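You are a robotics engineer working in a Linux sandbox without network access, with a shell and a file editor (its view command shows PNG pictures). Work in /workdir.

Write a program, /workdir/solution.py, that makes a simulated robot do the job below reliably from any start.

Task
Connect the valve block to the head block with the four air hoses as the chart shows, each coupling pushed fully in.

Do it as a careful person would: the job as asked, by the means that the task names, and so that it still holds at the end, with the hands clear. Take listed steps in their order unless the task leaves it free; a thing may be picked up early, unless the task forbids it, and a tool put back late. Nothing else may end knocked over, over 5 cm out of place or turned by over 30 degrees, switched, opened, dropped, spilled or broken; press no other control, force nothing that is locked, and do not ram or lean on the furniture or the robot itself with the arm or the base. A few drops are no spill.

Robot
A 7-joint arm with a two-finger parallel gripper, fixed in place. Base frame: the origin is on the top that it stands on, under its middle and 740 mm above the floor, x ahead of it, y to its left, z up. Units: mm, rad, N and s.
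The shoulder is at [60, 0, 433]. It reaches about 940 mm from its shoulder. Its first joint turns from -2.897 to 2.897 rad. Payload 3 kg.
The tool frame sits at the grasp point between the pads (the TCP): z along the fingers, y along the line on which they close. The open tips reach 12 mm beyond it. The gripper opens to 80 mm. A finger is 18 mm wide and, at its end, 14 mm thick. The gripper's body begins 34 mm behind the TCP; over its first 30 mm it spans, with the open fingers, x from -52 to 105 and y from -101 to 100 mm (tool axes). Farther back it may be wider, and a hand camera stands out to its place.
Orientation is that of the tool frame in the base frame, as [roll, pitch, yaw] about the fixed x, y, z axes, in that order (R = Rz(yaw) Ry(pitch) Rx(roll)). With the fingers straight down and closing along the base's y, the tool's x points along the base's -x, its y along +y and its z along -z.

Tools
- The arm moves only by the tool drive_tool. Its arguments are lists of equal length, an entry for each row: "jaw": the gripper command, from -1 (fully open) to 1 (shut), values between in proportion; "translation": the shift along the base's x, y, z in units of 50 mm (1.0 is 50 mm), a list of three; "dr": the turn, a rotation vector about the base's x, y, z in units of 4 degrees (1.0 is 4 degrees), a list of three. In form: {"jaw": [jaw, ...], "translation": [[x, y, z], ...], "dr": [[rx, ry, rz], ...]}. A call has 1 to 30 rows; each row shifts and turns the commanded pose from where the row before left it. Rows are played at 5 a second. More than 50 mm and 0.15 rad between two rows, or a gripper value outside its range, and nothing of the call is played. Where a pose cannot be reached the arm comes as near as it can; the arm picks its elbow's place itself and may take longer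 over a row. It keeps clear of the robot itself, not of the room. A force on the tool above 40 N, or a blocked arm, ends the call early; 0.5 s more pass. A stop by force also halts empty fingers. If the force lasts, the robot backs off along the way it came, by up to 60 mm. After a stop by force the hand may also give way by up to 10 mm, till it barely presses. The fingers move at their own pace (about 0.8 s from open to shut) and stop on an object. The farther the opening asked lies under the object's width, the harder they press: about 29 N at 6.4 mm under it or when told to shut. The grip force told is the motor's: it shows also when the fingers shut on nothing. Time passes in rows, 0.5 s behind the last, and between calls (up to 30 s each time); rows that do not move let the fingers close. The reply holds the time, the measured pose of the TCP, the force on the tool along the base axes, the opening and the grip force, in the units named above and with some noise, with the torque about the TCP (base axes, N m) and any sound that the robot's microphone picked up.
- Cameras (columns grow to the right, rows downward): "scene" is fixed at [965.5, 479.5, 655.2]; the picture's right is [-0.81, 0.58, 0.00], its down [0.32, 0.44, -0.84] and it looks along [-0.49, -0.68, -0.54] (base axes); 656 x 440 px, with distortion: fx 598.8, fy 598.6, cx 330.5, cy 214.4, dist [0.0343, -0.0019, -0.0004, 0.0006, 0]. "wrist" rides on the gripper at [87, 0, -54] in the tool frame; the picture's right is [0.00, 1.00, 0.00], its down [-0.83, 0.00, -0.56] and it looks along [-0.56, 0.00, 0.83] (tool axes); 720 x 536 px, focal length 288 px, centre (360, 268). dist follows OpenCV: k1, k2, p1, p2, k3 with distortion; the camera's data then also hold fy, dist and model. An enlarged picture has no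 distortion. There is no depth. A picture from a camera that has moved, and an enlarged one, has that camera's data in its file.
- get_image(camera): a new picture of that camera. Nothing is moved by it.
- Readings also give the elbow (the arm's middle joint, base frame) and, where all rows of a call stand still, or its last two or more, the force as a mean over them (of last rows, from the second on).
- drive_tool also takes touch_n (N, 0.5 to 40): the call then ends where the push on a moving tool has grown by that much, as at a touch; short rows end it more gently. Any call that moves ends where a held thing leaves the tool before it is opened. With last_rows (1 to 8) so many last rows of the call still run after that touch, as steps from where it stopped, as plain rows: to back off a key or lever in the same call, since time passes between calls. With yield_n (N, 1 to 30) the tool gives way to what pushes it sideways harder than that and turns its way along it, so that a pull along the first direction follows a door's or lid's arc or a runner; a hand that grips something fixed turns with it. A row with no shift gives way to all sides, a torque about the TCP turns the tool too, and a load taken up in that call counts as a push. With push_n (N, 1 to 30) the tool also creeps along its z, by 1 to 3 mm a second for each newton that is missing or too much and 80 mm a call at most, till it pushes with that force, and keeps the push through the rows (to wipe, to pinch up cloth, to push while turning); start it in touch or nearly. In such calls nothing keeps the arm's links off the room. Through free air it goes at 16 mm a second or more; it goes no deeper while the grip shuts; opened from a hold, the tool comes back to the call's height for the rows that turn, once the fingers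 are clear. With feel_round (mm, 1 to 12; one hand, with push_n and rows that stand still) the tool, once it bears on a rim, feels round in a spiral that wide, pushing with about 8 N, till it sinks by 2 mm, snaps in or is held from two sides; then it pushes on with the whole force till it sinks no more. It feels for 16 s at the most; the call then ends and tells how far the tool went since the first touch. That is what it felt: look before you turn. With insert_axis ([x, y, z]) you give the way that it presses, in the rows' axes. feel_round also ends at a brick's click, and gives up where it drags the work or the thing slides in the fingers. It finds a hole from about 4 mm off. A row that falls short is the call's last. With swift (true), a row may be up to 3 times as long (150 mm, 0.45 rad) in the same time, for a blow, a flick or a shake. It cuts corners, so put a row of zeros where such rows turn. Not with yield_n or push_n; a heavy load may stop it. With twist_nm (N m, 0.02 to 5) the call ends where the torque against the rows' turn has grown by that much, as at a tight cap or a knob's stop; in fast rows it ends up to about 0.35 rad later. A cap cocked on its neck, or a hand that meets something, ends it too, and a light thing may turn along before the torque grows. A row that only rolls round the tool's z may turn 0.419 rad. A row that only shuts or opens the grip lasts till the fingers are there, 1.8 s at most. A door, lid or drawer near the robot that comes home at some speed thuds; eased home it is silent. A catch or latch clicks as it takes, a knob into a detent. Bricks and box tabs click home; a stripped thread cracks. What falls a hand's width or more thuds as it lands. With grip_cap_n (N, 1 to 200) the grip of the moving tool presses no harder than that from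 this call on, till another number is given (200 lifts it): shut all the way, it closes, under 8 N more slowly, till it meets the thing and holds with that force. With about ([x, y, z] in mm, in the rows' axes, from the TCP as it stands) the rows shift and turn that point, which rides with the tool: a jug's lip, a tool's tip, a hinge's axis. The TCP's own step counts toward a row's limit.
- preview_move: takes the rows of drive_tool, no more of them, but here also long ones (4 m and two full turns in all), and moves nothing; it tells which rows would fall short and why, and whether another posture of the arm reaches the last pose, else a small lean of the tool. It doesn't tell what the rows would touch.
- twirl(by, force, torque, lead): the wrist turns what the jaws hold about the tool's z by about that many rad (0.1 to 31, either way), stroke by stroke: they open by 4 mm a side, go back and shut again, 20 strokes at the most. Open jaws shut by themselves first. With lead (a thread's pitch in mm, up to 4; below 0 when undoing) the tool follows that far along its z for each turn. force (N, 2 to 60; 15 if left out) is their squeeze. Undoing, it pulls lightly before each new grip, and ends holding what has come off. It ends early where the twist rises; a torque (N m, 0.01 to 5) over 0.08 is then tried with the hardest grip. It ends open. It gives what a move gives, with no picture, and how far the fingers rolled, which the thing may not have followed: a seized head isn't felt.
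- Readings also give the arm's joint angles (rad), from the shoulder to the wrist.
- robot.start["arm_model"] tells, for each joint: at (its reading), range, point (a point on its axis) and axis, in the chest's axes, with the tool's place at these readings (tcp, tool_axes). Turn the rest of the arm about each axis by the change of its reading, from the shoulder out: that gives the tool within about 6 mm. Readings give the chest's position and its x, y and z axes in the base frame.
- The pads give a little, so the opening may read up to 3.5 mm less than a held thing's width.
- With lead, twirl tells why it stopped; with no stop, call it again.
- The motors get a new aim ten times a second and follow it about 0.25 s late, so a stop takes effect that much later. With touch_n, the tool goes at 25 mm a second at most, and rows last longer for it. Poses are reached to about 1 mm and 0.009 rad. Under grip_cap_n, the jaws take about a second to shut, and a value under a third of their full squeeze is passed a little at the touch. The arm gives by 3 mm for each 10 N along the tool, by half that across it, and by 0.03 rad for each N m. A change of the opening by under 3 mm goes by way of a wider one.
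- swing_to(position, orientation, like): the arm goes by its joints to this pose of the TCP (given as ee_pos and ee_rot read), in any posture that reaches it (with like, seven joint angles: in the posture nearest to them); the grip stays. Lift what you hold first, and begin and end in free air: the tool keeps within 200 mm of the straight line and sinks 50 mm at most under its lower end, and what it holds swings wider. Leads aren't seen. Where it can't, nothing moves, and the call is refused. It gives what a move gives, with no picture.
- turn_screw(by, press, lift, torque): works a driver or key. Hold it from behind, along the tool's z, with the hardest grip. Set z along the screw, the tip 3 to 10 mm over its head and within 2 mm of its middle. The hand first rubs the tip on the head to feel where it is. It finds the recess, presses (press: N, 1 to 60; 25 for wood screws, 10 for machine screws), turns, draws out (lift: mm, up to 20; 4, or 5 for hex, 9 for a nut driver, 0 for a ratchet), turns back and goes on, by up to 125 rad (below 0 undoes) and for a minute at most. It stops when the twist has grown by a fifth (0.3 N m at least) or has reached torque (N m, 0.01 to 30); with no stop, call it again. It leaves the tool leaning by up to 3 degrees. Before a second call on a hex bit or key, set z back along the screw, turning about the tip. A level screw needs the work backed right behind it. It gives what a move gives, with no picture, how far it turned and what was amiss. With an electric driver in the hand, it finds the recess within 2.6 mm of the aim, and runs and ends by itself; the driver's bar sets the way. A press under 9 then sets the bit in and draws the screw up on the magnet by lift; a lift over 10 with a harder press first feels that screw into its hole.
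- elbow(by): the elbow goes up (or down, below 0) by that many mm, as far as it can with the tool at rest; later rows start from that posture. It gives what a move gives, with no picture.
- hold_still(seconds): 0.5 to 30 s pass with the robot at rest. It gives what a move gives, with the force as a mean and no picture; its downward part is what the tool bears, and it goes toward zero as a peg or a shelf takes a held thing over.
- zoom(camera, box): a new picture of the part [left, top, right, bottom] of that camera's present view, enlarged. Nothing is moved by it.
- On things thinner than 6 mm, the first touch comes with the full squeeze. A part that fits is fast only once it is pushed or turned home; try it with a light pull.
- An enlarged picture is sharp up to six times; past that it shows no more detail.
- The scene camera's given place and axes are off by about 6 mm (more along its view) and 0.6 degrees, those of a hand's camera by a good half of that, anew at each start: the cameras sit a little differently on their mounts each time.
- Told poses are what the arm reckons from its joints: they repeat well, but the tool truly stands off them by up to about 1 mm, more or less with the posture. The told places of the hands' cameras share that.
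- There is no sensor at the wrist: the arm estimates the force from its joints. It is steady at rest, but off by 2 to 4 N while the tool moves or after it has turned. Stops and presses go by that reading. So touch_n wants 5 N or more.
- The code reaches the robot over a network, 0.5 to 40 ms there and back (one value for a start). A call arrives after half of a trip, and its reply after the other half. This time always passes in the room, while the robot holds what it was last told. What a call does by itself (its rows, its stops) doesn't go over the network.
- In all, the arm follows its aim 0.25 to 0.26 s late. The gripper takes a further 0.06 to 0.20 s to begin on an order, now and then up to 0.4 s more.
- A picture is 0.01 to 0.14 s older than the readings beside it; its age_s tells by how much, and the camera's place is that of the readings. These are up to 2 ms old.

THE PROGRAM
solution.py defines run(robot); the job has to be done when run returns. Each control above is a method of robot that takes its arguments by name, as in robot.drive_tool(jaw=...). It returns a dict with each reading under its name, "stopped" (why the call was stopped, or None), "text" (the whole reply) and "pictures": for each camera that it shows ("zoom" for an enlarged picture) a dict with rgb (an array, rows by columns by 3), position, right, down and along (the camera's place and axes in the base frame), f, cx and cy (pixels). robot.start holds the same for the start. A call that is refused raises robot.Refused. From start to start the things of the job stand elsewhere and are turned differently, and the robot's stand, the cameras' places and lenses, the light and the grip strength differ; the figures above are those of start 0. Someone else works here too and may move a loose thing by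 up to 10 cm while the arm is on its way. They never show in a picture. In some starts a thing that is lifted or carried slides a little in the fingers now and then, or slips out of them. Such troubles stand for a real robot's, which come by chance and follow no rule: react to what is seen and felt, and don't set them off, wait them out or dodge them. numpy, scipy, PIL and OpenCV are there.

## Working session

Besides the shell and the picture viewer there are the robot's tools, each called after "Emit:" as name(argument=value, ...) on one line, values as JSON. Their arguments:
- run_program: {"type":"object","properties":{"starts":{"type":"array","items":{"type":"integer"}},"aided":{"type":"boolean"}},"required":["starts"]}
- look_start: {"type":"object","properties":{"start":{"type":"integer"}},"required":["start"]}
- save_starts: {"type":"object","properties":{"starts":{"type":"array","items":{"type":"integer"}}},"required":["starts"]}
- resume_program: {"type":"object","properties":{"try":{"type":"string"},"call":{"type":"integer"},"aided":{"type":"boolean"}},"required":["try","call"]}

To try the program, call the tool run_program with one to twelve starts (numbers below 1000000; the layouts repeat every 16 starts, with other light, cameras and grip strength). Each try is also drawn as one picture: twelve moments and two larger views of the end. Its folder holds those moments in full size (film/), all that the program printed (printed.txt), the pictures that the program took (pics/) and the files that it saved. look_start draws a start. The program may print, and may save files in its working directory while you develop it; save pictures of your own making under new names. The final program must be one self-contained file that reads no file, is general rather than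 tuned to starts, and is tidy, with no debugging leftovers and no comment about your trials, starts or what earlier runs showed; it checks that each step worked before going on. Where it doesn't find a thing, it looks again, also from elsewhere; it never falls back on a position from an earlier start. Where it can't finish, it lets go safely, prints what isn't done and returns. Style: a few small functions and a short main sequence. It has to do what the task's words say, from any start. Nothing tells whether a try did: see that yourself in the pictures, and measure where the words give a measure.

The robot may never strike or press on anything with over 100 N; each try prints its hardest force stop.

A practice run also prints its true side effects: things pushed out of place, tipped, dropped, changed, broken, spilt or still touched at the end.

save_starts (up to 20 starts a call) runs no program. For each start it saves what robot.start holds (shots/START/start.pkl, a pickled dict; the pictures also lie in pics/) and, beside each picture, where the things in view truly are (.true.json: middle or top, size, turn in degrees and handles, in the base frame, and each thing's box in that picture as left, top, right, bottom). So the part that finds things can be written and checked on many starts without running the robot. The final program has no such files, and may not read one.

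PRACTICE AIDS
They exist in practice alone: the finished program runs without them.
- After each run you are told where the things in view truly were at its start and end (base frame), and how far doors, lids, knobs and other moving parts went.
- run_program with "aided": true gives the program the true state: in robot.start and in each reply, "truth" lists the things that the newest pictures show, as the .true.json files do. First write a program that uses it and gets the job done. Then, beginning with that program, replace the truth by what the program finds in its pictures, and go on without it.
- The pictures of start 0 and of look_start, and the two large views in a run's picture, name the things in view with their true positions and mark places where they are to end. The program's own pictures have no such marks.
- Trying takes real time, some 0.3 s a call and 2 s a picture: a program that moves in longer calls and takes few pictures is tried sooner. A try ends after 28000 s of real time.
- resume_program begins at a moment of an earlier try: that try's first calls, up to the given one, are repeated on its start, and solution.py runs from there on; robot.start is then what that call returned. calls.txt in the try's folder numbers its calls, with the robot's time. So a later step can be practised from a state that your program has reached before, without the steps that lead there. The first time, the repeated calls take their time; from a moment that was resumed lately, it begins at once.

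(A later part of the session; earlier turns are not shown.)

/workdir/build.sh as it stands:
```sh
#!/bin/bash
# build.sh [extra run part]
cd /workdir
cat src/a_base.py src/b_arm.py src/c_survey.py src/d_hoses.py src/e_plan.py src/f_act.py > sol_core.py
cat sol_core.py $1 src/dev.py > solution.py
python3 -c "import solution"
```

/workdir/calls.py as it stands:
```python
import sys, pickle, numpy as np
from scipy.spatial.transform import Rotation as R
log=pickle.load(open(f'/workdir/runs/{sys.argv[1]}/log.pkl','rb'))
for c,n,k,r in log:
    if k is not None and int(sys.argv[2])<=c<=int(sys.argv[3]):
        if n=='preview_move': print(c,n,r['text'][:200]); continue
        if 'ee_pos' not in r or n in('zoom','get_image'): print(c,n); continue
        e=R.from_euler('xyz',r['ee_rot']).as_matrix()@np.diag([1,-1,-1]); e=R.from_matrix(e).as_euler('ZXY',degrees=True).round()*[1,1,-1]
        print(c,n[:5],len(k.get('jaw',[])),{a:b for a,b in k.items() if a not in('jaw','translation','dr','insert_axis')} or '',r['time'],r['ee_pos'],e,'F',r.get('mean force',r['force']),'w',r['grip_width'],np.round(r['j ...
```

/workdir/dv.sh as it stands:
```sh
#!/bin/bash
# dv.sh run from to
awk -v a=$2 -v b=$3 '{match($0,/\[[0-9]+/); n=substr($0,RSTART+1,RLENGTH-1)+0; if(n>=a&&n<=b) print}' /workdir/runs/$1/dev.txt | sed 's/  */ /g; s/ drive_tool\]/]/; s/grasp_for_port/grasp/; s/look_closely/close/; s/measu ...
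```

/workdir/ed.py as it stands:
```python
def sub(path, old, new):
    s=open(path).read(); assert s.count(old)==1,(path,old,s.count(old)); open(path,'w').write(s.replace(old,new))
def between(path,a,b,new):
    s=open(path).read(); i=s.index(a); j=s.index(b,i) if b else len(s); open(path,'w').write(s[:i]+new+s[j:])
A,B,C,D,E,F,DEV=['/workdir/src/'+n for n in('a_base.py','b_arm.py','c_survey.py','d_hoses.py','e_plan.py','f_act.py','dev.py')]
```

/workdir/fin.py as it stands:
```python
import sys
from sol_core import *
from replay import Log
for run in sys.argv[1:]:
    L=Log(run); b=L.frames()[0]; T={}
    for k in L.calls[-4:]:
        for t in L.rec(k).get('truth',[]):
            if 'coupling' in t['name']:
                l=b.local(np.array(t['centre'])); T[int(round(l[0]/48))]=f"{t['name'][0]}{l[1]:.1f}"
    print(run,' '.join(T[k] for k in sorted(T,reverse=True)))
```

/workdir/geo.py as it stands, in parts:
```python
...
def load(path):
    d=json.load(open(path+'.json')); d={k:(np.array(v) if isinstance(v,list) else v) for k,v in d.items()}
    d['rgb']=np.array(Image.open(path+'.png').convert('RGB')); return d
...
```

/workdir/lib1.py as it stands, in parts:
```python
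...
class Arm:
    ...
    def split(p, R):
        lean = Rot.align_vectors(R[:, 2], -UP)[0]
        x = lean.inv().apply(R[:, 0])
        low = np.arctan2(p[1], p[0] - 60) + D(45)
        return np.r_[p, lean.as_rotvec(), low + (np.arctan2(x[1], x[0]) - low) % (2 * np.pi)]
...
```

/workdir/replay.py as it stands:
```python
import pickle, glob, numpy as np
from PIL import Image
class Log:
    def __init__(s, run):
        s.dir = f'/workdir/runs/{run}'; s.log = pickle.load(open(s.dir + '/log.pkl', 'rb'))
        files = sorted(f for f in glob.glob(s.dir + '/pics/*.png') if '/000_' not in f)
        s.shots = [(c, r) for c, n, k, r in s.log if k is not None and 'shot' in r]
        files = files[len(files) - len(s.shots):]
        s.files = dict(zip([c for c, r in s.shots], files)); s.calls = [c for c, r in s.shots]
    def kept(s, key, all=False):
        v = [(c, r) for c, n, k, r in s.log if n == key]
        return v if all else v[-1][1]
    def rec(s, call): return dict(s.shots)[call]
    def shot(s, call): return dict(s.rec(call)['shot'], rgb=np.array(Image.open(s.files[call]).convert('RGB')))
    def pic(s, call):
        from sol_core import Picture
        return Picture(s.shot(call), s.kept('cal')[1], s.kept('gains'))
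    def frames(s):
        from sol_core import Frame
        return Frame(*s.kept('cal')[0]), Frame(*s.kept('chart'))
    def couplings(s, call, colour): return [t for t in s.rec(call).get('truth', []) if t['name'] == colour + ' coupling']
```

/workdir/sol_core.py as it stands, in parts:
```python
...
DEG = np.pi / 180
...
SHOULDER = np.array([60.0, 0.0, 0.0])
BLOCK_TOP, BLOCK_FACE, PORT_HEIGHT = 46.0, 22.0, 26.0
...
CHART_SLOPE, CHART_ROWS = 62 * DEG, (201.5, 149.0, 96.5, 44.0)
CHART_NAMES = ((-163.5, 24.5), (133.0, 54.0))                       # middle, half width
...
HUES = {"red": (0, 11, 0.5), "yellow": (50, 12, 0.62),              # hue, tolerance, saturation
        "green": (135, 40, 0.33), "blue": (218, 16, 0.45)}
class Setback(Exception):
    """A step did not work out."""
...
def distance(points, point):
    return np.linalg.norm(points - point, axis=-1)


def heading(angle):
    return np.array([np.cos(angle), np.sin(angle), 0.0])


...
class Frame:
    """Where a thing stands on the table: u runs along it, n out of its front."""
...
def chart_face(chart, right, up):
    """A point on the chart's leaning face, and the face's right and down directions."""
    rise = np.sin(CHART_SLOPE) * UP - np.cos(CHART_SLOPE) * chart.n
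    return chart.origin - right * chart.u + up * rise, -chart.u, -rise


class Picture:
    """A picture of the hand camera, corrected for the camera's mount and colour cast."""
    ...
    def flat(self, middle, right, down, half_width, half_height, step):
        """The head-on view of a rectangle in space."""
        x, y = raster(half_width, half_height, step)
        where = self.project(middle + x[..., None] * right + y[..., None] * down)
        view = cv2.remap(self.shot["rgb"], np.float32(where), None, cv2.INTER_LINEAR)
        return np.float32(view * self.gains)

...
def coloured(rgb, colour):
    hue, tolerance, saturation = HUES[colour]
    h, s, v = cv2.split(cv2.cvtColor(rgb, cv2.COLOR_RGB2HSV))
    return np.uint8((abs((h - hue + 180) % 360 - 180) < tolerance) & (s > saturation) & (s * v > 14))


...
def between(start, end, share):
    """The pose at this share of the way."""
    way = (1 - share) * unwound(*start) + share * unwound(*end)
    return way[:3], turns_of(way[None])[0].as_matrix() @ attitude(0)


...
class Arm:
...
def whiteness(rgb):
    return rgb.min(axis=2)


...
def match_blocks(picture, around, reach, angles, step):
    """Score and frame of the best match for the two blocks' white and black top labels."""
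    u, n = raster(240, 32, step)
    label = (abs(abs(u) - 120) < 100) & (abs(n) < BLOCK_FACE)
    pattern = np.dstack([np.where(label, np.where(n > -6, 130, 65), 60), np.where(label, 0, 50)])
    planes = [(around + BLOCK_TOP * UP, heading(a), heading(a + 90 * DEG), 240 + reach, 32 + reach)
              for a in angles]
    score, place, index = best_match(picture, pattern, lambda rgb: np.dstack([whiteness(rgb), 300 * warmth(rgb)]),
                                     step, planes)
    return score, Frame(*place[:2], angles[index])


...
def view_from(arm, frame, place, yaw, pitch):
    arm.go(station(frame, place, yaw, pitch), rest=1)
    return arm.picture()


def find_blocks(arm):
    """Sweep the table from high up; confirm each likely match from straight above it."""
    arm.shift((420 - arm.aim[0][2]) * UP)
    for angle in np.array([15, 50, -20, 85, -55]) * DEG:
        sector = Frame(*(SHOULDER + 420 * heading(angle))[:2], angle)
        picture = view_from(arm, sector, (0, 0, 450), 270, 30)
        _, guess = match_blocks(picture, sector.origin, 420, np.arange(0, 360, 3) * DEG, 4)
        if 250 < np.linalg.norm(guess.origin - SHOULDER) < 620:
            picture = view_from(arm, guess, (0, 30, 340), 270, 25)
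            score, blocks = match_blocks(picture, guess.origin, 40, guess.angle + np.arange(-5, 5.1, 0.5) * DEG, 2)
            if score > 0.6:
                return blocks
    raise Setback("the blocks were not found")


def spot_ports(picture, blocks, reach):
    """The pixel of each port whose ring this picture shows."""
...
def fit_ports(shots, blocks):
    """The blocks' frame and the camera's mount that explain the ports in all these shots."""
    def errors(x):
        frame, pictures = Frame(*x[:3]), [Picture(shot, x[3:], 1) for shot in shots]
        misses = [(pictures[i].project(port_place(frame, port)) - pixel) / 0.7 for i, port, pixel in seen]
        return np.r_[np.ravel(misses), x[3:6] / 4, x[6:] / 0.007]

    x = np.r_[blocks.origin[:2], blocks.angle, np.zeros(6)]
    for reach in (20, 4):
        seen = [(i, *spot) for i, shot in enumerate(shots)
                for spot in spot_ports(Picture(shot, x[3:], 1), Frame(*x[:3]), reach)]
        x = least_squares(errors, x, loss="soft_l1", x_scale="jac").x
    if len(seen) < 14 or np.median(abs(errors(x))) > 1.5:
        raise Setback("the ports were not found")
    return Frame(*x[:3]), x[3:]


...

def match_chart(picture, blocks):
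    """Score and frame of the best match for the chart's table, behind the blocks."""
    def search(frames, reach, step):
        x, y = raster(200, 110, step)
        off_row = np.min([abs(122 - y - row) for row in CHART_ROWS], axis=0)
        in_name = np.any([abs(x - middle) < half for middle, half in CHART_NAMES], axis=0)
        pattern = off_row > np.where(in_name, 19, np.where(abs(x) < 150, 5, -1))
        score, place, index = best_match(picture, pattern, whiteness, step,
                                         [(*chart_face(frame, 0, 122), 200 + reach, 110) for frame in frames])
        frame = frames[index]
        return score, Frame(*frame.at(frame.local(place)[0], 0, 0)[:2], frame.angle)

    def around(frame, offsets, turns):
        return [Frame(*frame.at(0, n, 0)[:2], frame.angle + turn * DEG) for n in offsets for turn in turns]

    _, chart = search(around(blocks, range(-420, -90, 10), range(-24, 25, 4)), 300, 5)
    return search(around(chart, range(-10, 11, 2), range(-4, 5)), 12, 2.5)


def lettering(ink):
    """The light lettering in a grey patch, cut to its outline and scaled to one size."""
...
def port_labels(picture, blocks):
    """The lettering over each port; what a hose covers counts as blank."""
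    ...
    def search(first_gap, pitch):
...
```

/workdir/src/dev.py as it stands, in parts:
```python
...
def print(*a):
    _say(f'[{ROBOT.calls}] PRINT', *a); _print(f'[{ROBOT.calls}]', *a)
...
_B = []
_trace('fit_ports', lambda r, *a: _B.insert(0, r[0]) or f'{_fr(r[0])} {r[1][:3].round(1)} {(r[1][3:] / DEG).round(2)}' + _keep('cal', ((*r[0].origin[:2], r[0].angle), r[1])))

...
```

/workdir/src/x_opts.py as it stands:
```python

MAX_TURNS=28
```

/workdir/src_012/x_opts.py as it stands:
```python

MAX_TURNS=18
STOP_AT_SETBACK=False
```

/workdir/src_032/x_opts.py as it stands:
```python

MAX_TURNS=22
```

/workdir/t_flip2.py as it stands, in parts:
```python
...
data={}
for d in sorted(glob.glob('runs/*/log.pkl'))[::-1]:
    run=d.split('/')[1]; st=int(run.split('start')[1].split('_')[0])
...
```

```bash
cd /workdir && python3 - <<'EOF'
from ed import *
sub(C,"""    label = (abs(abs(u) - 120) < 100) & (abs(n) < BLOCK_FACE)
    pattern = np.dstack([np.where(label, np.where(n > -6, 130, 65), 60), np.where(label, 0, 50)])
""","""    aside = abs(abs(u) - 120)
    label, light = (aside < 100) & (abs(n) < BLOCK_FACE), np.select([n > -6, aside < 62], [130, 100], 45)
    pattern = np.dstack([np.where(label, light, 50), np.where(label, 0, 50)])
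""")
sub(C,"match_blocks(picture, sector.origin, 420, np.arange(0, 360, 3) * DEG, 4)","match_blocks(picture, sector.origin, 420, angle + np.arange(-90, 90, 3) * DEG, 4)")
sub(C,"""            score, blocks = match_blocks(picture, guess.origin, 40, guess.angle + np.arange(-5, 5.1, 0.5) * DEG, 2)
""","""            either_way = guess.angle + np.r_[-5:5.1:0.5, 175:185.1:0.5] * DEG
            score, blocks = match_blocks(picture, guess.origin, 40, either_way, 2)
""")
between(C,'''    """The blocks' frame and the camera's mount that explain''','    def errors','''    """The blocks' frame and the camera's mount that explain the ports in all these shots, or None."""
''')
between(C,"    if len(seen) < 14","def match_chart",'''    return (Frame(*x[:3]), x[3:]) if len(seen) >= 14 and np.median(abs(errors(x))) < 1.5 else None


def measure_blocks(arm, blocks):
    """Look at the ports from all sides: that fixes their places and the camera's corrections."""
    views, shots = (((0, 170, 110), 270, 55), ((50, 120, 120), 350, 0), ((-30, 120, 120), 170, 0),
                    ((120, 70, 120), 100, 0), ((-40, 70, 120), 100, 0)), []
    for aside in ((0, 0, 0), (30, 15, 0), (60, -10, 10)):
        shots += [view_from(arm, blocks, np.add(place, aside), yaw, pitch).shot for place, yaw, pitch in views]
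        if fit := fit_ports(shots, blocks):
            blocks, arm.mount = fit
            return blocks
    raise Setback("the ports were not found")


''')
sub(DEV,"lambda r, *a: _B.insert(0, r[0]) or","lambda r, *a: 'NONE' if not r else _B.insert(0, r[0]) or")
EOF
./build.sh src/x_opts.py; cat > t_surv.py <<'EOF'
from sol_core import *
import sol_core, pickle, glob, sys
from replay import Log
seen=set(); out=[]
for d in sorted(glob.glob('runs/*/log.pkl'))[::-1]:
    run=d.split('/')[1]; st=int(run.split('start')[1].split('_')[0])
    if st in seen or st==56 or run<sys.argv[1]: continue
    try:
        L=Log(run)
        if L.calls[:2]!=[3,5]: continue
        b,ch=L.frames()
    except Exception: continue
    seen.add(st)
    cc=L.kept('cal',True)[0][0]; i=L.calls.index(cc); mount=L.kept('cal')[1]
    P=[Picture(L.shot(c),mount,1) for c in L.calls[i-4:i+1]]
    n=[len(list(spot_ports(p,b,4))) for p in P]
    p0=Picture(L.shot(3),np.zeros(6),np.ones(3)); sector = Frame(*(SHOULDER + 420 * heading(15*DEG))[:2], 15*DEG)
    s0,g=match_blocks(p0, sector.origin, 420, sector.angle+np.arange(-90,90,3)*DEG, 4)
    pl,pc=L.pic(L.calls[i+1]),L.pic(L.calls[i+2]); labels=port_labels(pl,b); sc,chart=match_chart(pc,b)
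    names = np.array([lettering(whiteness(pc.flat(*chart_face(chart, x, row), half - 4, 16, 0.6))) for row in CHART_ROWS for x, half in CHART_NAMES])
    K=names@labels.T; r,c=linear_sum_assignment(K,maximize=True); best=K[r,c].sum(); alt=[]
    for j in range(8):
        K2=K.copy(); K2[j,c[j]]=-9; a,bb=linear_sum_assignment(K2,maximize=True); alt.append(K2[a,bb].sum())
    bars=[max(coloured(pc.flat(*chart_face(chart, -30, row), 90, 4, 1),col).mean() for col in HUES) for row in CHART_ROWS]
    out.append([st,s0,distance(g.origin,b.origin),sum(n),sc,np.median(K[r,c]),best-max(alt),min(bars)])
out=np.array(out); print(len(out))
for j,name in enumerate('s0 dist ports chart like margin bars'.split(),1):
    o=out[np.argsort(out[:,j]*(-1 if name=='dist' else 1))][:5]; print(name,' '.join(f'{int(r[0])}:{r[j]:.2f}' for r in o))
EOF
python3 t_surv.py 015
```

```text
36
s0 35:0.50 3:0.51 51:0.56 52:0.70 50:0.71
dist 57:8.67 32:8.38 52:7.96 33:7.69 35:7.47
ports 59:28.00 55:28.00 45:28.00 33:28.00 57:29.00
chart 8:0.70 52:0.71 46:0.71 9:0.71 38:0.72
like 21:0.91 45:0.92 15:0.92 4:0.93 57:0.93
margin 50:0.53 4:0.57 9:0.62 52:0.63 45:0.65
bars 21:0.68 45:0.69 15:0.70 4:0.71 51:0.72
```

```bash
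cd /workdir && cat seq.sh; R=$(ls runs | grep ^033 | grep -v 56); ./seq.sh $R; python3 fin.py $R; python3 push.py $R | awk -F'|' '{print $(NF-1)}' | sort | uniq -c | sort -k2 | awk '{printf "%s:%s(%s) ", $2,$3,$1}'
```

```text
#!/bin/bash
for r in "$@"; do echo -n "$r: "; grep -E "grasp_for|clearing|PRINT|snap|FAILED" /workdir/runs/$r/dev.txt | python3 -c "
import sys,re
o=[];g=''
for l in sys.stdin:
    n=re.search(r'\[(\d+)',l).group(1)
    if 'grasp_for' in l:
        w=l.split(); g=w[2][0]+w[3]+('s' if 'SLIDE' in l else '')
    elif 'clearing' in l: o.append(f'C{g[0]}@{n}')
    elif 'snap' in l: o.append(g)
    elif 'FAILED' in l: o.append(f'F@{n}')
    else: o.append(f'<{g}@{n} '+' '.join(l.split()[-3:])+'>' if 'again' in l else l.split('PRINT ')[1].strip()[:30])
print(' '.join(o))"; done
033_start48: Cy@52 y7 y2 <r6s@173 the measured one> r6 r0s g5 g3 Cb@346 b4 b1 All four hoses are connected.
033_start49: y7 y2 r6 r0s g5 g3 Cb@284 b4 b1 All four hoses are connected.
033_start50: y7 y2 r6 r0s g5 g3 Cb@275 Cb@307 b4 Cb@366 b1 All four hoses are connected.
033_start51: <y7@44 the yellow hose> <y7@59 the yellow hose> Cy@75 y7 y2 r6 r0 g5 g3 b4 b1 All four hoses are connected.
033_start52: b4 b1 g3 g5 Cy@197 y7 y2 <r6@307 the measured one> <r6@333 the measured one> r6 r0 All four hoses are connected.
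033_start53: y7 y2 r6 r0 g5 <g3@252 the measured one> g3 Cb@304 b4 b1 All four hoses are connected.
033_start55: y7 y2 g5 g3s r6 <r0@229 out of reach> r0 b4 b1 All four hoses are connected.
033_start57: Cy@52 y7 y2 Cg@164 r6 r0 g5 g3 Cb@349 Cb@375 <b4@411 the measured one> b4 b1 All four hoses are connected.
033_start59: y7 y2 <r6@127 its way down> r6s r0 b4 b1 Cg@296 g5 g3 All four hoses are connected.
033_start61: F@95 <y7@98 not latched yet> y7 y2 Cr@177 <r6@212 the measured one> r6 r0 Cg@303 g5 g3 b4 b1 All four hoses are connected.
033_start62: <r6@38 the red hose> <r6@57 the red hose> <r6@77 the red hose> <r6@97 the red hose> r0s Cr@153 r6 y7 y2s g5 g3 b4 b1 All four hoses are connected.
033_start48 r33.9 b33.8 y33.8 g33.8 b33.7 g33.7 r33.7 y33.6
033_start49 r33.0 b33.1 y33.2 g33.2 b33.4 g33.5 r33.5 y33.6
033_start50 r33.3 b33.3 y33.2 g33.2 b33.2 g33.2 r33.1 y33.1
033_start51 r35.7 b35.7 y35.0 g35.0 b35.0 g35.0 r35.0 y35.0
033_start52 r33.3 b33.3 y33.4 g33.4 b33.5 g33.6 r33.6 y33.7
033_start53 r31.9 b32.0 y32.1 g32.1 b32.3 g32.3 r32.4 y32.5
033_start55 r33.4 b33.4 y33.3 g33.3 b33.2 g33.2 r33.1 y33.1
033_start57 r34.7 b34.5 y34.2 g34.7 b33.5 g33.3 r33.0 y32.8
033_start59 r33.6 b33.7 y33.7 g33.8 b33.9 g34.0 r34.1 y34.2
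033_start61 r32.9 b33.0 y33.1 g33.2 b33.4 g33.5 r33.6 y33.7
033_start62 r34.5 b34.5 y34.5 g34.5 b34.6 g34.6 r34.6 y34.6
-0.0:F12(2) -0.0:F14(3) -0.0:F16(2) -0.0:F17(3) -0.0:F18(1) -0.0:F19(2) -0.0:F21(1) -0.1:F11(2) -0.1:F12(2) -0.1:F13(1) -0.1:F14(2) -0.1:F15(1) -0.1:F16(1) -0.1:F17(1) -0.1:F18(1) -0.1:F19(1) -0.1:F20(3) -0.1:F21(1) -0.1:F22(1) -0.1:F23(3) -0.1:F24(3) -0.1:F25(1) -0.1:F26(1) -0.1:F27(1) -0.1:F29(1) -0.2:F22(1) -0.2:F28(1) -0.2:F30(1) -0.3:F20(1) -0.3:F22(1) -0.3:F23(1) -0.3:F24(1) -0.3:F28(1) -0.3:F33(1) -0.4:F23(1) -0.4:F28(1) -0.4:F34(1) -1.2:F30(1) -2.4:F20(1) -2.5:F21(1) 0.0:F0(1) 0.0:F11(1) 0.0:F12(1) 0.0:F13(1) 0.0:F14(1) 0.0:F15(3) 0.0:F16(4) 0.0:F17(4) 0.0:F18(3) 0.0:F19(2) 0.0:F20(3) 0.0:F21(3) 0.0:F22(1) 0.1:F16(2) 0.1:F19(1) 0.1:F20(1) 0.2:F29(1) 
```

```bash
cd /workdir && ./dv.sh 033_start55 200 250 150; python3 calls.py 033_start55 218 232 j | cut -c1-170; ./dv.sh 033_start51 40 100 150; ./dv.sh 033_start52 295 370 150
```

```text
[203] least_lean: 6 6
[206] hold: [4.5 6.1] 0.4 truth [6. 0.5 5.9] tilt 91
[207] least_lean: 6 6
 [210] heard: snap
[226] over: r 211,-143,8 h339 p0 | y | g | b -196,-213,8 h186 p0, 270,-158,9 h6 p0 chart [37. -257.]
[227] grasp: red 0 [-15.7 1.1] -150.0 open 21
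 [229] REACH: row 17 (row 17: the arm is stretched; short by 8.0 mm and 0.07 rad)
[229] PRINT Trying again: a pose is out of reach
[242] over: r 211,-143,8 h339 p0 | y | g | b 271,-158,8 h6 p0, -195,-213,8 h186 p0 chart [37. -257.]
[243] grasp: red 0 [-14.9 3.7] -162.0 open 21
[248] close: 209,-143,9 h339 p-1 err [-0.9 0.7 1.3] 0 tilt 90
[249] grasp: red 0 [13.8 3.8] -9.4 open 21
218 drive 10  345.7 [670.3, 50.3, 330.1] [-90.  -0.  25.] F [-0.1, 0.0, -1.2] w 79.6 [-0.18  0.38  0.41  1.86 -0.65  1.13 -1.01]
219 get_image
220 drive 7  347.6 [450.1, 30.8, 330.1] [-90.   0.  25.] F [3.3, -1.3, -0.6] w 79.6 [-0.18 -0.28  0.42  2.64 -0.41  0.89 -1.08]
221 get_image
222 drive 5  349.4 [540.2, -69.8, 330.1] [-90.   0.  25.] F [2.4, -1.2, 0.5] w 79.6 [-0.33 -0.03  0.3   2.4  -0.59  0.84 -1.18]
223 get_image
224 drive 5  350.9 [630.0, -68.9, 331.1] [-90.   0.  48.] F [1.8, -2.3, -0.7] w 79.6 [-0.19  0.3   0.31  2.04 -1.01  1.22 -0.87]
225 get_image
226 drive 7  354.2 [608.9, -35.5, 170.5] [-90.  -0.   0.] F [1.6, -2.0, -2.2] w 79.6 [-0.59  0.52  0.49  2.19 -0.48  0.54 -1.3 ]
227 preview_move every row is in reach
228 preview_move would fall short: row 5 (row 5: the arm is stretched; short by 8.0 mm and 0.07 rad; no clear posture reaches the last pose from here; it does with the to
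229 drive 18  359.5 [723.8, -188.6, 116.1] [162.  -2.  29.] F [4.0, -0.5, 2.5] w 21.4 [-0.31  1.44  0.08  0.48 -0.03  1.73  0.03]
230 drive 1  360.5 [723.7, -188.8, 116.1] [162.  -2.  29.] F [3.93, -0.37, 2.98] w 27.3 [-0.31  1.44  0.08  0.48 -0.03  1.73  0.03]
231 drive 1 {'touch_n': 15} 361.2 [723.7, -188.8, 116.1] [162.  -2.  29.] F [-0.13, -0.1, 0.13] w 27.3 [-0.31  1.44  0.08  0.48 -0.03  1.73  0.03]
232 drive 1  362.5 [723.7, -188.8, 116.0] [162.  -2.  29.] F [-0.25, -0.09, 0.2] w 80.0 [-0.31  1.44  0.08  0.48 -0.03  1.73  0.03]
[42] over: r -136,-82,9 h177 p-0, 396,-22,8 h15 p0 | y 249,-77,8 h345 p0, -238,-68,10 h198 p8 | g 194,-131,10 h360 p0, -232,-141,10 h183 p0 | b -148,-
[42] grasp: yellow 7 none
[44] PRINT Trying again: there is no room to take the yellow hose
[57] over: r 396,-22,8 h15 p0, -137,-83,8 h177 p-0 | y 249,-77,8 h345 p0, -241,-69,10 h195 p8 | g 194,-131,8 h360 p0, -233,-141,9 h180 p4 | b -147,-18
[57] grasp: yellow 7 none
[59] PRINT Trying again: there is no room to take the yellow hose
[72] over: r -136,-82,9 h177 p-0, 395,-22,10 h15 p0 | y 249,-77,8 h345 p0, -239,-68,10 h198 p8 | g 195,-131,9 h3 p4, -233,-141,10 h183 p0 | b -148,-18
[72] grasp: yellow 7 none
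[75] clearing_move: [152. -48. 13.] lift 165 to [172. 64. 13.]
[95] over: r -135,-81,10 h177 p-0, 395,-22,11 h15 p0 | y 272,69,11 h6 p-4, -188,-75,10 h192 p8 | g 191,-146,10 h351 p0, -235,-140,10 h180 p4 | b -147,
[96] grasp: yellow 7 [13.2 9.1] -1.0 open 27
[295] grasp: red 6 [2.5 7.7] 18.0 open 34
[300] close: -238,-105,9 h183 p-0 err [-0.4 0.6 0.8] -0 tilt 90
[301] grasp: red 6 [2.2 8.6] 18.1 open 34
 [307] stopped in row 1: the held thing left the tool
[307] PRINT Trying again: stopped in row 1: the held thing left the tool; the commanded pose is now the measured one
[321] over: r 298,-80,8 h3 p-0, -242,-92,9 h183 p4 | y | g | b chart [7. -261.]
[322] grasp: red 6 [2.4 8.5] 13.8 open 34
[326] close: -240,-91,9 h185 p-0 err [-0.5 1.1 0.6] -0 tilt 90
[327] grasp: red 6 [2.1 8.8] 18.0 open 34
 [333] stopped in row 1: the held thing left the tool
[333] PRINT Trying again: stopped in row 1: the held thing left the tool; the commanded pose is now the measured one
[347] over: r 295,-83,9 h360 p0, -243,-79,10 h186 p4 | y | g | b chart [7. -261.]
[348] grasp: red 6 [2.9 7.1] 13.8 open 34
[353] close: -243,-78,9 h186 p-0 err [-0.8 0.4 0.7] -0 tilt 90
[354] grasp: red 6 [2.2 8.7] 18.1 open 34
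[362] hold: [1.3 9.5] 18.3 truth [2.4 -0.7 9.4] tilt 90
 [366] heard: snap; stopped in row 19: touch
```

```bash
cd /workdir && cat > slips.py <<'EOF'
import glob,re,sys,pickle,collections
import numpy as np
stat=collections.defaultdict(lambda:[0,0])
for d in sorted(glob.glob('runs/*/dev.txt')):
    run=d.split('/')[1]
    if run<sys.argv[1]: continue
    log={c:(n,k,r) for c,n,k,r in pickle.load(open(f'runs/{run}/log.pkl','rb')) if k is not None}
    g=None; prev=''
    for l in open(d):
        if 'grasp_for' in l and 'look_closely' in prev and 'none' not in l:
            m=re.search(r'(\w+) (\d) \[(.*?)\] (\S+) open (\d+)',l); x,z=map(float,m[3].split()); g=(m[1],m[2],x,z,float(m[4]),int(m[5])); key=('hi' if z>7.8 else 'lo','skew' if g[5] in(28,34) else 'str','rear' if abs(x)>9 else 'mid', 'pitch' if abs(g[4])%180>12 and abs(g[4])<168 else '')
            stat[key][0]+=1; gc=int(re.search(r'\[(\d+)',l)[1])
        if 'left the tool' in l and 'PRINT' not in l and g:
            c=int(re.search(r'\[(\d+)',l)[1]); stat[key][1]+=1
            print(run,c,c-gc,g,l.split('stopped in')[1].split(':')[0],'w',log[c-1][2].get('grip_width'),'gf',log[c-1][2].get('grip_force'),'F',log[c-1][2].get('force'))
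        prev=l
for k,v in sorted(stat.items()): print(k,v)
EOF
python3 slips.py 028
```

```text
030_start15 579 6 ('green', '5', 5.0, 6.3, 0.6, 27)  row 5 w None gf None F None
031_start34 136 7 ('red', '6', 5.0, 5.4, 0.4, 27)  row 2 w None gf None F None
032_start38 353 6 ('yellow', '2', 5.1, 5.5, -1.2, 27)  row 4 w 14.9 gf 21.9 F [0.1, -0.6, 0.6]
033_start48 173 11 ('red', '6', 4.2, 7.0, 7.0, 27)  row 2 w None gf None F None
033_start52 307 6 ('red', '6', 2.2, 8.6, 18.1, 34)  row 1 w None gf None F None
033_start52 333 6 ('red', '6', 2.1, 8.8, 18.0, 34)  row 1 w None gf None F None
033_start53 252 7 ('green', '3', 5.0, 5.4, 0.3, 27)  row 1 w None gf None F None
033_start57 411 8 ('blue', '4', 5.1, 5.3, -2.2, 27)  row 2 w None gf None F None
033_start61 212 7 ('red', '6', 4.2, 7.0, 7.1, 27)  row 3 w None gf None F None
('hi', 'skew', 'mid', '') [4, 0]
('hi', 'skew', 'mid', 'pitch') [7, 2]
('hi', 'skew', 'rear', '') [5, 0]
('hi', 'str', 'mid', '') [10, 0]
('hi', 'str', 'mid', 'pitch') [23, 0]
('hi', 'str', 'rear', '') [13, 0]
('lo', 'skew', 'mid', '') [12, 0]
('lo', 'skew', 'mid', 'pitch') [1, 0]
('lo', 'skew', 'rear', '') [4, 0]
('lo', 'skew', 'rear', 'pitch') [2, 0]
('lo', 'str', 'mid', '') [155, 7]
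('lo', 'str', 'mid', 'pitch') [33, 0]
('lo', 'str', 'rear', '') [11, 0]
('lo', 'str', 'rear', 'pitch') [1, 0]
```

Emit:
run_program(starts=[56,54,58,60,63,72,67,77,78,79,74,68], aided=true)

```text
start 56: the program ran to its end; ended at 644 s after 391 calls; force stops 0; side effects: none; picture: runs/034_start56/film.png
truly, at the start (base frame, mm): red hose middle [567.0, -1.0, 4.0]; red coupling middle [817.0, -67.0, 8.0], turned 58.0 degrees; red coupling middle [306.0, -35.0, 8.0], turned 107.0 degrees; blue hose middle [582.0, -250.0, 7.0]; blue coupling middle [815.0, -235.0, 8.0], turned 91.0 degrees; blue coupling middle [348.0, -271.0, 8.0], turned 94.0 degrees; yellow hose middle [467.0, -151.0, 4.0]; yellow coupling middle [716.0, -150.0, 8.0], turned 90.0 degrees; yellow coupling middle [218.0, -153.0, 8.0], turned 90.0 degrees; green hose middle [602.0, -255.0, 4.0]; green coupling middle [814.0, -282.0, 8.0], turned 88.0 degrees; green coupling middle [394.0, -209.0, 8.0], turned 79.0 degrees; hose chart middle [519.0, -407.0, 133.0], turned -177.0 degrees
truly, at the end (base frame, mm): red hose middle [506.0, 60.0, 12.0]; red coupling middle [672.0, -53.0, 26.0], turned 0.0 degrees; red coupling middle [336.0, -53.0, 26.0], turned 180.0 degrees; blue hose middle [532.0, 66.0, 18.0]; blue coupling middle [624.0, -48.0, 26.0], turned 178.0 degrees; blue coupling middle [432.0, -53.0, 26.0], turned 0.0 degrees; yellow hose middle [439.0, 58.0, 13.0]; yellow coupling middle [576.0, -53.0, 26.0], turned 0.0 degrees; yellow coupling middle [288.0, -53.0, 26.0], turned 180.0 degrees; green hose middle [457.0, 58.0, 20.0]; green coupling middle [528.0, -53.0, 26.0], turned 0.0 degrees; green coupling middle [384.0, -53.0, 26.0], turned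 -180.0 degrees; hose chart middle [519.0, -407.0, 133.0], turned -177.0 degrees
[391] All four hoses are connected.

start 54: the program ran to its end; ended at 624 s after 382 calls; force stops 0; side effects: none; picture: runs/034_start54/film.png
truly, at the start (base frame, mm): red hose middle [485.0, -174.0, 4.0]; red coupling middle [754.0, -172.0, 8.0], turned 90.0 degrees; red coupling middle [216.0, -174.0, 8.0], turned 90.0 degrees; blue hose middle [431.0, -254.0, 6.0]; blue coupling middle [660.0, -303.0, 8.0], turned 77.0 degrees; blue coupling middle [200.0, -216.0, 8.0], turned 83.0 degrees; yellow hose middle [581.0, -275.0, 4.0]; yellow coupling middle [830.0, -270.0, 8.0], turned 90.0 degrees; yellow coupling middle [332.0, -282.0, 8.0], turned 91.0 degrees; green hose middle [511.0, -219.0, 4.0]; green coupling middle [724.0, -225.0, 8.0], turned 88.0 degrees; green coupling middle [297.0, -210.0, 8.0], turned 88.0 degrees
truly, at the end (base frame, mm): red hose middle [508.0, 61.0, 10.0]; red coupling middle [672.0, -53.0, 26.0], turned 1.0 degrees; red coupling middle [336.0, -53.0, 26.0], turned 180.0 degrees; blue hose middle [528.0, 67.0, 16.0]; blue coupling middle [624.0, -47.0, 26.0], turned -1.0 degrees; blue coupling middle [432.0, -53.0, 26.0], turned -179.0 degrees; yellow hose middle [436.0, 59.0, 18.0]; yellow coupling middle [576.0, -53.0, 26.0], turned 1.0 degrees; yellow coupling middle [288.0, -53.0, 26.0], turned 180.0 degrees; green hose middle [456.0, 58.0, 14.0]; green coupling middle [528.0, -53.0, 26.0], turned 0.0 degrees; green coupling middle [384.0, -53.0, 26.0], turned -180.0 degrees; hose chart middle [493.0, -418.0, 133.0], turned -179.0 degrees
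[382] All four hoses are connected.

start 58: the program ran to its end; ended at 742 s after 430 calls; force stops 0; side effects: none; picture: runs/034_start58/film.png
truly, at the start (base frame, mm): red hose middle [476.0, -198.0, 4.0]; red coupling middle [745.0, -197.0, 8.0], turned 90.0 degrees; red coupling middle [207.0, -196.0, 8.0], turned 90.0 degrees; blue hose middle [485.0, -274.0, 4.0]; blue coupling middle [719.0, -282.0, 8.0], turned 88.0 degrees; blue coupling middle [252.0, -263.0, 8.0], turned 88.0 degrees; yellow hose middle [526.0, -153.0, 4.0]; yellow coupling middle [775.0, -147.0, 8.0], turned 91.0 degrees; yellow coupling middle [277.0, -159.0, 8.0], turned 91.0 degrees; green hose middle [468.0, -231.0, 4.0]; green coupling middle [682.0, -229.0, 8.0], turned 90.0 degrees; green coupling middle [254.0, -229.0, 8.0], turned 90.0 degrees; hose chart middle [408.0, -403.0, 133.0], turned -178.0 degrees
truly, at the end (base frame, mm): red hose middle [509.0, 61.0, 12.0]; red coupling middle [672.0, -53.0, 26.0], turned 0.0 degrees; red coupling middle [336.0, -53.0, 26.0], turned 180.0 degrees; blue hose middle [529.0, 66.0, 22.0]; blue coupling middle [624.0, -53.0, 26.0], turned -180.0 degrees; blue coupling middle [432.0, -53.0, 26.0], turned 0.0 degrees; yellow hose middle [439.0, 58.0, 11.0]; yellow coupling middle [576.0, -53.0, 26.0], turned 0.0 degrees; yellow coupling middle [288.0, -53.0, 26.0], turned 180.0 degrees; green hose middle [457.0, 58.0, 16.0]; green coupling middle [528.0, -53.0, 26.0], turned 0.0 degrees; green coupling middle [384.0, -53.0, 26.0], turned -179.0 degrees; hose chart middle [408.0, -403.0, 133.0], turned -178.0 degrees
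[430] All four hoses are connected.

start 60: the program ran to its end; ended at 647 s after 407 calls; force stops 0; side effects: none; picture: runs/034_start60/film.png
truly, at the start (base frame, mm): red hose middle [542.0, -138.0, 6.0]; red coupling middle [810.0, -145.0, 8.0], turned 86.0 degrees; red coupling middle [273.0, -135.0, 8.0], turned 87.0 degrees; blue hose middle [412.0, -210.0, 4.0]; blue coupling middle [646.0, -208.0, 8.0], turned 90.0 degrees; blue coupling middle [178.0, -210.0, 8.0], turned 90.0 degrees; yellow hose middle [588.0, -136.0, 4.0]; yellow coupling middle [834.0, -180.0, 8.0], turned 83.0 degrees; yellow coupling middle [342.0, -104.0, 8.0], turned 88.0 degrees; green hose middle [501.0, -172.0, 4.0]; green coupling middle [714.0, -177.0, 8.0], turned 87.0 degrees; green coupling middle [287.0, -166.0, 8.0], turned 89.0 degrees; hose chart middle [536.0, -365.0, 133.0], turned -172.0 degrees
truly, at the end (base frame, mm): red hose middle [511.0, 109.0, 10.0]; red coupling middle [672.0, -3.0, 26.0], turned 0.0 degrees; red coupling middle [336.0, -3.0, 26.0], turned 180.0 degrees; blue hose middle [523.0, 115.0, 18.0]; blue coupling middle [624.0, -3.0, 26.0], turned 1.0 degrees; blue coupling middle [432.0, -3.0, 26.0], turned -180.0 degrees; yellow hose middle [439.0, 108.0, 13.0]; yellow coupling middle [576.0, -3.0, 26.0], turned 0.0 degrees; yellow coupling middle [288.0, -3.0, 26.0], turned 180.0 degrees; green hose middle [456.0, 108.0, 16.0]; green coupling middle [528.0, -3.0, 26.0], turned 0.0 degrees; green coupling middle [384.0, -3.0, 26.0], turned -180.0 degrees; hose chart middle [536.0, -365.0, 133.0], turned -172.0 degrees
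[117] Trying again: stopped in row 1: the held thing left the tool; the commanded pose is now the measured one
[407] All four hoses are connected.

start 63: the program ran to its end; ended at 850 s after 527 calls; force stops 0; side effects: none; picture: runs/034_start63/film.png
truly, at the start (base frame, mm): red hose middle [466.0, 175.0, 6.0]; red coupling middle [657.0, 363.0, 8.0], turned 130.0 degrees; red coupling middle [274.0, -10.0, 12.0], turned 137.0 degrees; blue hose middle [486.0, 75.0, 4.0]; blue coupling middle [646.0, 245.0, 8.0], turned 137.0 degrees; blue coupling middle [324.0, -94.0, 8.0], turned 137.0 degrees; yellow hose middle [376.0, 171.0, 4.0]; yellow coupling middle [566.0, 333.0, 8.0], turned 131.0 degrees; yellow coupling middle [188.0, 9.0, 8.0], turned 131.0 degrees; green hose middle [380.0, 71.0, 8.0]; green coupling middle [574.0, 142.0, 9.0], turned 88.0 degrees; green coupling middle [207.0, -52.0, 9.0], turned 120.0 degrees; hose chart middle [591.0, -21.0, 133.0], turned -138.0 degrees
truly, at the end (base frame, mm): red hose middle [274.0, 362.0, 12.0]; red coupling middle [477.0, 402.0, 26.0], turned 45.0 degrees; red coupling middle [240.0, 165.0, 26.0], turned -135.0 degrees; blue hose middle [294.0, 386.0, 18.0]; blue coupling middle [443.0, 368.0, 26.0], turned 45.0 degrees; blue coupling middle [308.0, 233.0, 26.0], turned -135.0 degrees; yellow hose middle [236.0, 316.0, 11.0]; yellow coupling middle [409.0, 334.0, 26.0], turned 46.0 degrees; yellow coupling middle [206.0, 131.0, 26.0], turned -136.0 degrees; green hose middle [250.0, 332.0, 20.0]; green coupling middle [375.0, 301.0, 26.0], turned 45.0 degrees; green coupling middle [274.0, 199.0, 26.0], turned 45.0 degrees; hose chart middle [591.0, -21.0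, 133.0], turned -138.0 degrees
[52] Trying again: the hand met something on its way down
[151] Trying again: the fingers did not get hold
[221] Trying again: stopped in row 11: the held thing left the tool; the commanded pose is now the measured one
[235] Trying again: there is no room to take the red hose
[248] Trying again: there is no room to take the red hose
[261] Trying again: there is no room to take the red hose
[527] All four hoses are connected.

start 72: the program ran to its end; ended at 669 s after 403 calls; force stops 0; side effects: none; picture: runs/034_start72/film.png
truly, at the start (base frame, mm): red hose middle [567.0, -1.0, 4.0]; red coupling middle [817.0, -67.0, 8.0], turned 58.0 degrees; red coupling middle [306.0, -35.0, 8.0], turned 107.0 degrees; blue hose middle [582.0, -250.0, 7.0]; blue coupling middle [815.0, -235.0, 8.0], turned 91.0 degrees; blue coupling middle [348.0, -271.0, 8.0], turned 94.0 degrees; yellow hose middle [467.0, -151.0, 4.0]; yellow coupling middle [716.0, -150.0, 8.0], turned 90.0 degrees; yellow coupling middle [218.0, -153.0, 8.0], turned 90.0 degrees; green hose middle [602.0, -255.0, 4.0]; green coupling middle [814.0, -282.0, 8.0], turned 88.0 degrees; green coupling middle [394.0, -209.0, 8.0], turned 79.0 degrees; pack of hose clips middle [85.0, -500.0, 20.0], turned 174.0 degrees; hose chart middle [519.0, -407.0, 133.0], turned -177.0 degrees; pack of ferrules middle [-25.0, -480.0, 20.0], turned 163.0 degrees
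truly, at the end (base frame, mm): red hose middle [505.0, 61.0, 11.0]; red coupling middle [672.0, -53.0, 26.0], turned 1.0 degrees; red coupling middle [336.0, -53.0, 26.0], turned 180.0 degrees; blue hose middle [522.0, 64.0, 16.0]; blue coupling middle [624.0, -53.0, 26.0], turned 0.0 degrees; blue coupling middle [432.0, -53.0, 26.0], turned -179.0 degrees; yellow hose middle [438.0, 59.0, 13.0]; yellow coupling middle [576.0, -53.0, 26.0], turned 1.0 degrees; yellow coupling middle [288.0, -53.0, 26.0], turned 180.0 degrees; green hose middle [457.0, 58.0, 19.0]; green coupling middle [528.0, -53.0, 26.0], turned 0.0 degrees; green coupling middle [384.0, -53.0, 26.0], turned -180.0 degrees; hose chart middle [519.0, -407.0, 133.0], turned -177.0 degrees
[403] All four hoses are connected.

start 67: the program ran to its end; ended at 690 s after 429 calls; force stops 0; side effects: none; picture: runs/034_start67/film.png
truly, at the start (base frame, mm): red hose middle [439.0, 426.0, 4.0]; red coupling middle [590.0, 647.0, 8.0], turned 150.0 degrees; red coupling middle [257.0, 230.0, 8.0], turned 132.0 degrees; blue hose middle [471.0, 328.0, 4.0]; blue coupling middle [619.0, 509.0, 8.0], turned 140.0 degrees; blue coupling middle [321.0, 149.0, 8.0], turned 140.0 degrees; yellow hose middle [328.0, 360.0, 4.0]; yellow coupling middle [525.0, 506.0, 8.0], turned 119.0 degrees; yellow coupling middle [175.0, 167.0, 8.0], turned 153.0 degrees; green hose middle [379.0, 273.0, 4.0]; green coupling middle [525.0, 429.0, 8.0], turned 136.0 degrees; green coupling middle [230.0, 120.0, 8.0], turned 136.0 degrees
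truly, at the end (base frame, mm): red hose middle [211.0, 509.0, 12.0]; red coupling middle [406.0, 544.0, 26.0], turned 45.0 degrees; red coupling middle [169.0, 306.0, 26.0], turned -135.0 degrees; blue hose middle [219.0, 523.0, 18.0]; blue coupling middle [373.0, 510.0, 26.0], turned 45.0 degrees; blue coupling middle [237.0, 374.0, 26.0], turned -135.0 degrees; yellow hose middle [154.0, 451.0, 14.0]; yellow coupling middle [339.0, 476.0, 26.0], turned -134.0 degrees; yellow coupling middle [135.0, 272.0, 26.0], turned 45.0 degrees; green hose middle [175.0, 469.0, 17.0]; green coupling middle [305.0, 442.0, 26.0], turned 45.0 degrees; green coupling middle [203.0, 340.0, 26.0], turned -135.0 degrees; hose chart middle [589.0, 230.0, 133.0], turned -134.0 degrees
[429] All four hoses are connected.

start 77: the program ran to its end; ended at 650 s after 429 calls; force stops 0; side effects: none; picture: runs/034_start77/film.png
truly, at the start (base frame, mm): red hose middle [490.0, -168.0, 4.0]; red coupling middle [758.0, -160.0, 8.0], turned 94.0 degrees; red coupling middle [223.0, -146.0, 8.0], turned 80.0 degrees; blue hose middle [355.0, -258.0, 4.0]; blue coupling middle [589.0, -265.0, 8.0], turned 88.0 degrees; blue coupling middle [121.0, -249.0, 8.0], turned 88.0 degrees; yellow hose middle [495.0, -18.0, 4.0]; yellow coupling middle [743.0, -30.0, 8.0], turned 87.0 degrees; yellow coupling middle [246.0, -6.0, 8.0], turned 87.0 degrees; green hose middle [304.0, -197.0, 4.0]; green coupling middle [517.0, -218.0, 8.0], turned 84.0 degrees; green coupling middle [91.0, -173.0, 8.0], turned 85.0 degrees
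truly, at the end (base frame, mm): red hose middle [404.0, 62.0, 13.0]; red coupling middle [572.0, -53.0, 26.0], turned 0.0 degrees; red coupling middle [236.0, -53.0, 26.0], turned 180.0 degrees; blue hose middle [426.0, 65.0, 18.0]; blue coupling middle [524.0, -53.0, 26.0], turned 0.0 degrees; blue coupling middle [332.0, -53.0, 26.0], turned -180.0 degrees; yellow hose middle [335.0, 59.0, 13.0]; yellow coupling middle [476.0, -53.0, 26.0], turned 1.0 degrees; yellow coupling middle [188.0, -52.0, 26.0], turned 179.0 degrees; green hose middle [359.0, 58.0, 18.0]; green coupling middle [428.0, -53.0, 26.0], turned 0.0 degrees; green coupling middle [284.0, -53.0, 26.0], turned -180.0 degrees; hose chart middle [423.0, -418.0, 133.0], turned -179.0 degrees
[429] All four hoses are connected.

start 78: the program ran to its end; ended at 641 s after 386 calls; force stops 0; side effects: none; picture: runs/034_start78/film.png
truly, at the start (base frame, mm): red hose middle [463.0, -137.0, 6.0]; red coupling middle [724.0, -192.0, 8.0], turned -110.0 degrees; red coupling middle [196.0, -128.0, 9.0], turned -87.0 degrees; blue hose middle [438.0, -285.0, 4.0]; blue coupling middle [672.0, -289.0, 8.0], turned 89.0 degrees; blue coupling middle [204.0, -279.0, 8.0], turned 89.0 degrees; yellow hose middle [555.0, -156.0, 4.0]; yellow coupling middle [803.0, -147.0, 8.0], turned 91.0 degrees; yellow coupling middle [308.0, -145.0, 8.0], turned 79.0 degrees; green hose middle [479.0, -230.0, 4.0]; green coupling middle [693.0, -223.0, 8.0], turned 91.0 degrees; green coupling middle [265.0, -232.0, 8.0], turned 91.0 degrees
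truly, at the end (base frame, mm): red hose middle [505.0, 62.0, 15.0]; red coupling middle [672.0, -53.0, 26.0], turned -180.0 degrees; red coupling middle [336.0, -53.0, 26.0], turned 0.0 degrees; blue hose middle [523.0, 65.0, 20.0]; blue coupling middle [624.0, -53.0, 26.0], turned 0.0 degrees; blue coupling middle [432.0, -53.0, 26.0], turned -180.0 degrees; yellow hose middle [437.0, 59.0, 14.0]; yellow coupling middle [576.0, -53.0, 26.0], turned 0.0 degrees; yellow coupling middle [288.0, -53.0, 26.0], turned 180.0 degrees; green hose middle [458.0, 58.0, 18.0]; green coupling middle [528.0, -53.0, 26.0], turned -1.0 degrees; green coupling middle [384.0, -53.0, 26.0], turned -180.0 degrees; hose chart middle [515.0, -438.0, 133.0], turned -174.0 degrees
[386] All four hoses are connected.

start 79: the program ran to its end; ended at 1018 s after 610 calls; force stops 0; side effects: none; picture: runs/034_start79/film.png
truly, at the start (base frame, mm): red hose middle [466.0, 175.0, 6.0]; red coupling middle [657.0, 363.0, 8.0], turned 130.0 degrees; red coupling middle [274.0, -10.0, 12.0], turned 137.0 degrees; blue hose middle [486.0, 75.0, 4.0]; blue coupling middle [646.0, 245.0, 8.0], turned 137.0 degrees; blue coupling middle [324.0, -94.0, 8.0], turned 137.0 degrees; yellow hose middle [376.0, 171.0, 4.0]; yellow coupling middle [566.0, 333.0, 8.0], turned 131.0 degrees; yellow coupling middle [188.0, 9.0, 8.0], turned 131.0 degrees; green hose middle [380.0, 71.0, 8.0]; green coupling middle [574.0, 142.0, 9.0], turned 88.0 degrees; green coupling middle [207.0, -52.0, 9.0], turned 120.0 degrees; hose chart middle [591.0, -21.0, 133.0], turned -138.0 degrees; pack of hose clips middle [378.0, -329.0, 20.0], turned -141.0 degrees
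truly, at the end (base frame, mm): red hose middle [274.0, 362.0, 24.0]; red coupling middle [477.0, 402.0, 26.0], turned -135.0 degrees; red coupling middle [240.0, 165.0, 26.0], turned 45.0 degrees; blue hose middle [291.0, 381.0, 15.0]; blue coupling middle [443.0, 368.0, 26.0], turned 44.0 degrees; blue coupling middle [307.0, 232.0, 26.0], turned -134.0 degrees; yellow hose middle [241.0, 320.0, 10.0]; yellow coupling middle [409.0, 334.0, 26.0], turned 45.0 degrees; yellow coupling middle [205.0, 131.0, 26.0], turned -135.0 degrees; green hose middle [277.0, 340.0, 17.0]; green coupling middle [376.0, 301.0, 26.0], turned 44.0 degrees; green coupling middle [274.0, 199.0, 26.0], turned -135.0 degrees; hose chart middle [591.0, -21.0, 133.0], turned -138.0 degrees
[50] Trying again: the hand met something on its way down
[166] Trying again: the fingers did not get hold
[194] Trying again: the hand met something on its way down
[347] Trying again: there is no room to take the red hose
[360] Trying again: there is no room to take the red hose
[425] Trying again: stopped in row 1: the held thing left the tool; the commanded pose is now the measured one
[610] All four hoses are connected.

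start 74: the program ran to its end; ended at 693 s after 417 calls; force stops 0; side effects: none; picture: runs/034_start74/film.png
truly, at the start (base frame, mm): red hose middle [476.0, -198.0, 4.0]; red coupling middle [745.0, -198.0, 8.0], turned 90.0 degrees; red coupling middle [207.0, -196.0, 8.0], turned 90.0 degrees; blue hose middle [485.0, -274.0, 4.0]; blue coupling middle [719.0, -283.0, 8.0], turned 88.0 degrees; blue coupling middle [252.0, -263.0, 8.0], turned 88.0 degrees; yellow hose middle [526.0, -153.0, 4.0]; yellow coupling middle [775.0, -148.0, 8.0], turned 91.0 degrees; yellow coupling middle [277.0, -159.0, 8.0], turned 91.0 degrees; green hose middle [468.0, -231.0, 4.0]; green coupling middle [682.0, -229.0, 8.0], turned 90.0 degrees; green coupling middle [254.0, -229.0, 8.0], turned 90.0 degrees
truly, at the end (base frame, mm): red hose middle [508.0, 60.0, 12.0]; red coupling middle [672.0, -53.0, 26.0], turned 0.0 degrees; red coupling middle [336.0, -53.0, 26.0], turned 180.0 degrees; blue hose middle [531.0, 64.0, 20.0]; blue coupling middle [624.0, -53.0, 26.0], turned 180.0 degrees; blue coupling middle [432.0, -53.0, 26.0], turned 1.0 degrees; yellow hose middle [439.0, 58.0, 11.0]; yellow coupling middle [576.0, -53.0, 26.0], turned 1.0 degrees; yellow coupling middle [288.0, -53.0, 26.0], turned 180.0 degrees; green hose middle [456.0, 58.0, 16.0]; green coupling middle [528.0, -53.0, 26.0], turned -1.0 degrees; green coupling middle [384.0, -53.0, 26.0], turned -180.0 degrees; hose chart middle [406.0, -406.0, 133.0], turned -179.0 degrees
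[417] All four hoses are connected.

start 68: the program ran to its end; ended at 615 s after 380 calls; force stops 0; side effects: none; picture: runs/034_start68/film.png
truly, at the start (base frame, mm): red hose middle [510.0, -130.0, 4.0]; red coupling middle [779.0, -115.0, 8.0], turned 93.0 degrees; red coupling middle [241.0, -142.0, 8.0], turned 93.0 degrees; blue hose middle [589.0, -189.0, 4.0]; blue coupling middle [821.0, -162.0, 8.0], turned 96.0 degrees; blue coupling middle [356.0, -214.0, 8.0], turned 96.0 degrees; yellow hose middle [562.0, -86.0, 4.0]; yellow coupling middle [810.0, -78.0, 8.0], turned 92.0 degrees; yellow coupling middle [313.0, -96.0, 8.0], turned 92.0 degrees; green hose middle [459.0, -139.0, 16.0]; green coupling middle [638.0, -39.0, 56.0], turned 130.0 degrees; green coupling middle [255.0, -182.0, 8.0], turned 91.0 degrees; hose chart middle [479.0, -392.0, 133.0], turned 174.0 degrees
truly, at the end (base frame, mm): red hose middle [505.0, 112.0, 17.0]; red coupling middle [672.0, -3.0, 26.0], turned 0.0 degrees; red coupling middle [336.0, -3.0, 26.0], turned -180.0 degrees; blue hose middle [525.0, 115.0, 21.0]; blue coupling middle [624.0, -3.0, 26.0], turned 0.0 degrees; blue coupling middle [432.0, -3.0, 26.0], turned 180.0 degrees; yellow hose middle [440.0, 107.0, 14.0]; yellow coupling middle [576.0, -3.0, 26.0], turned 0.0 degrees; yellow coupling middle [288.0, -3.0, 26.0], turned -180.0 degrees; green hose middle [453.0, 107.0, 13.0]; green coupling middle [528.0, -3.0, 26.0], turned 0.0 degrees; green coupling middle [384.0, -3.0, 26.0], turned 180.0 degrees; hose chart middle [479.0, -392.0, 133.0], turned 174.0 degrees
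[380] All four hoses are connected.
```

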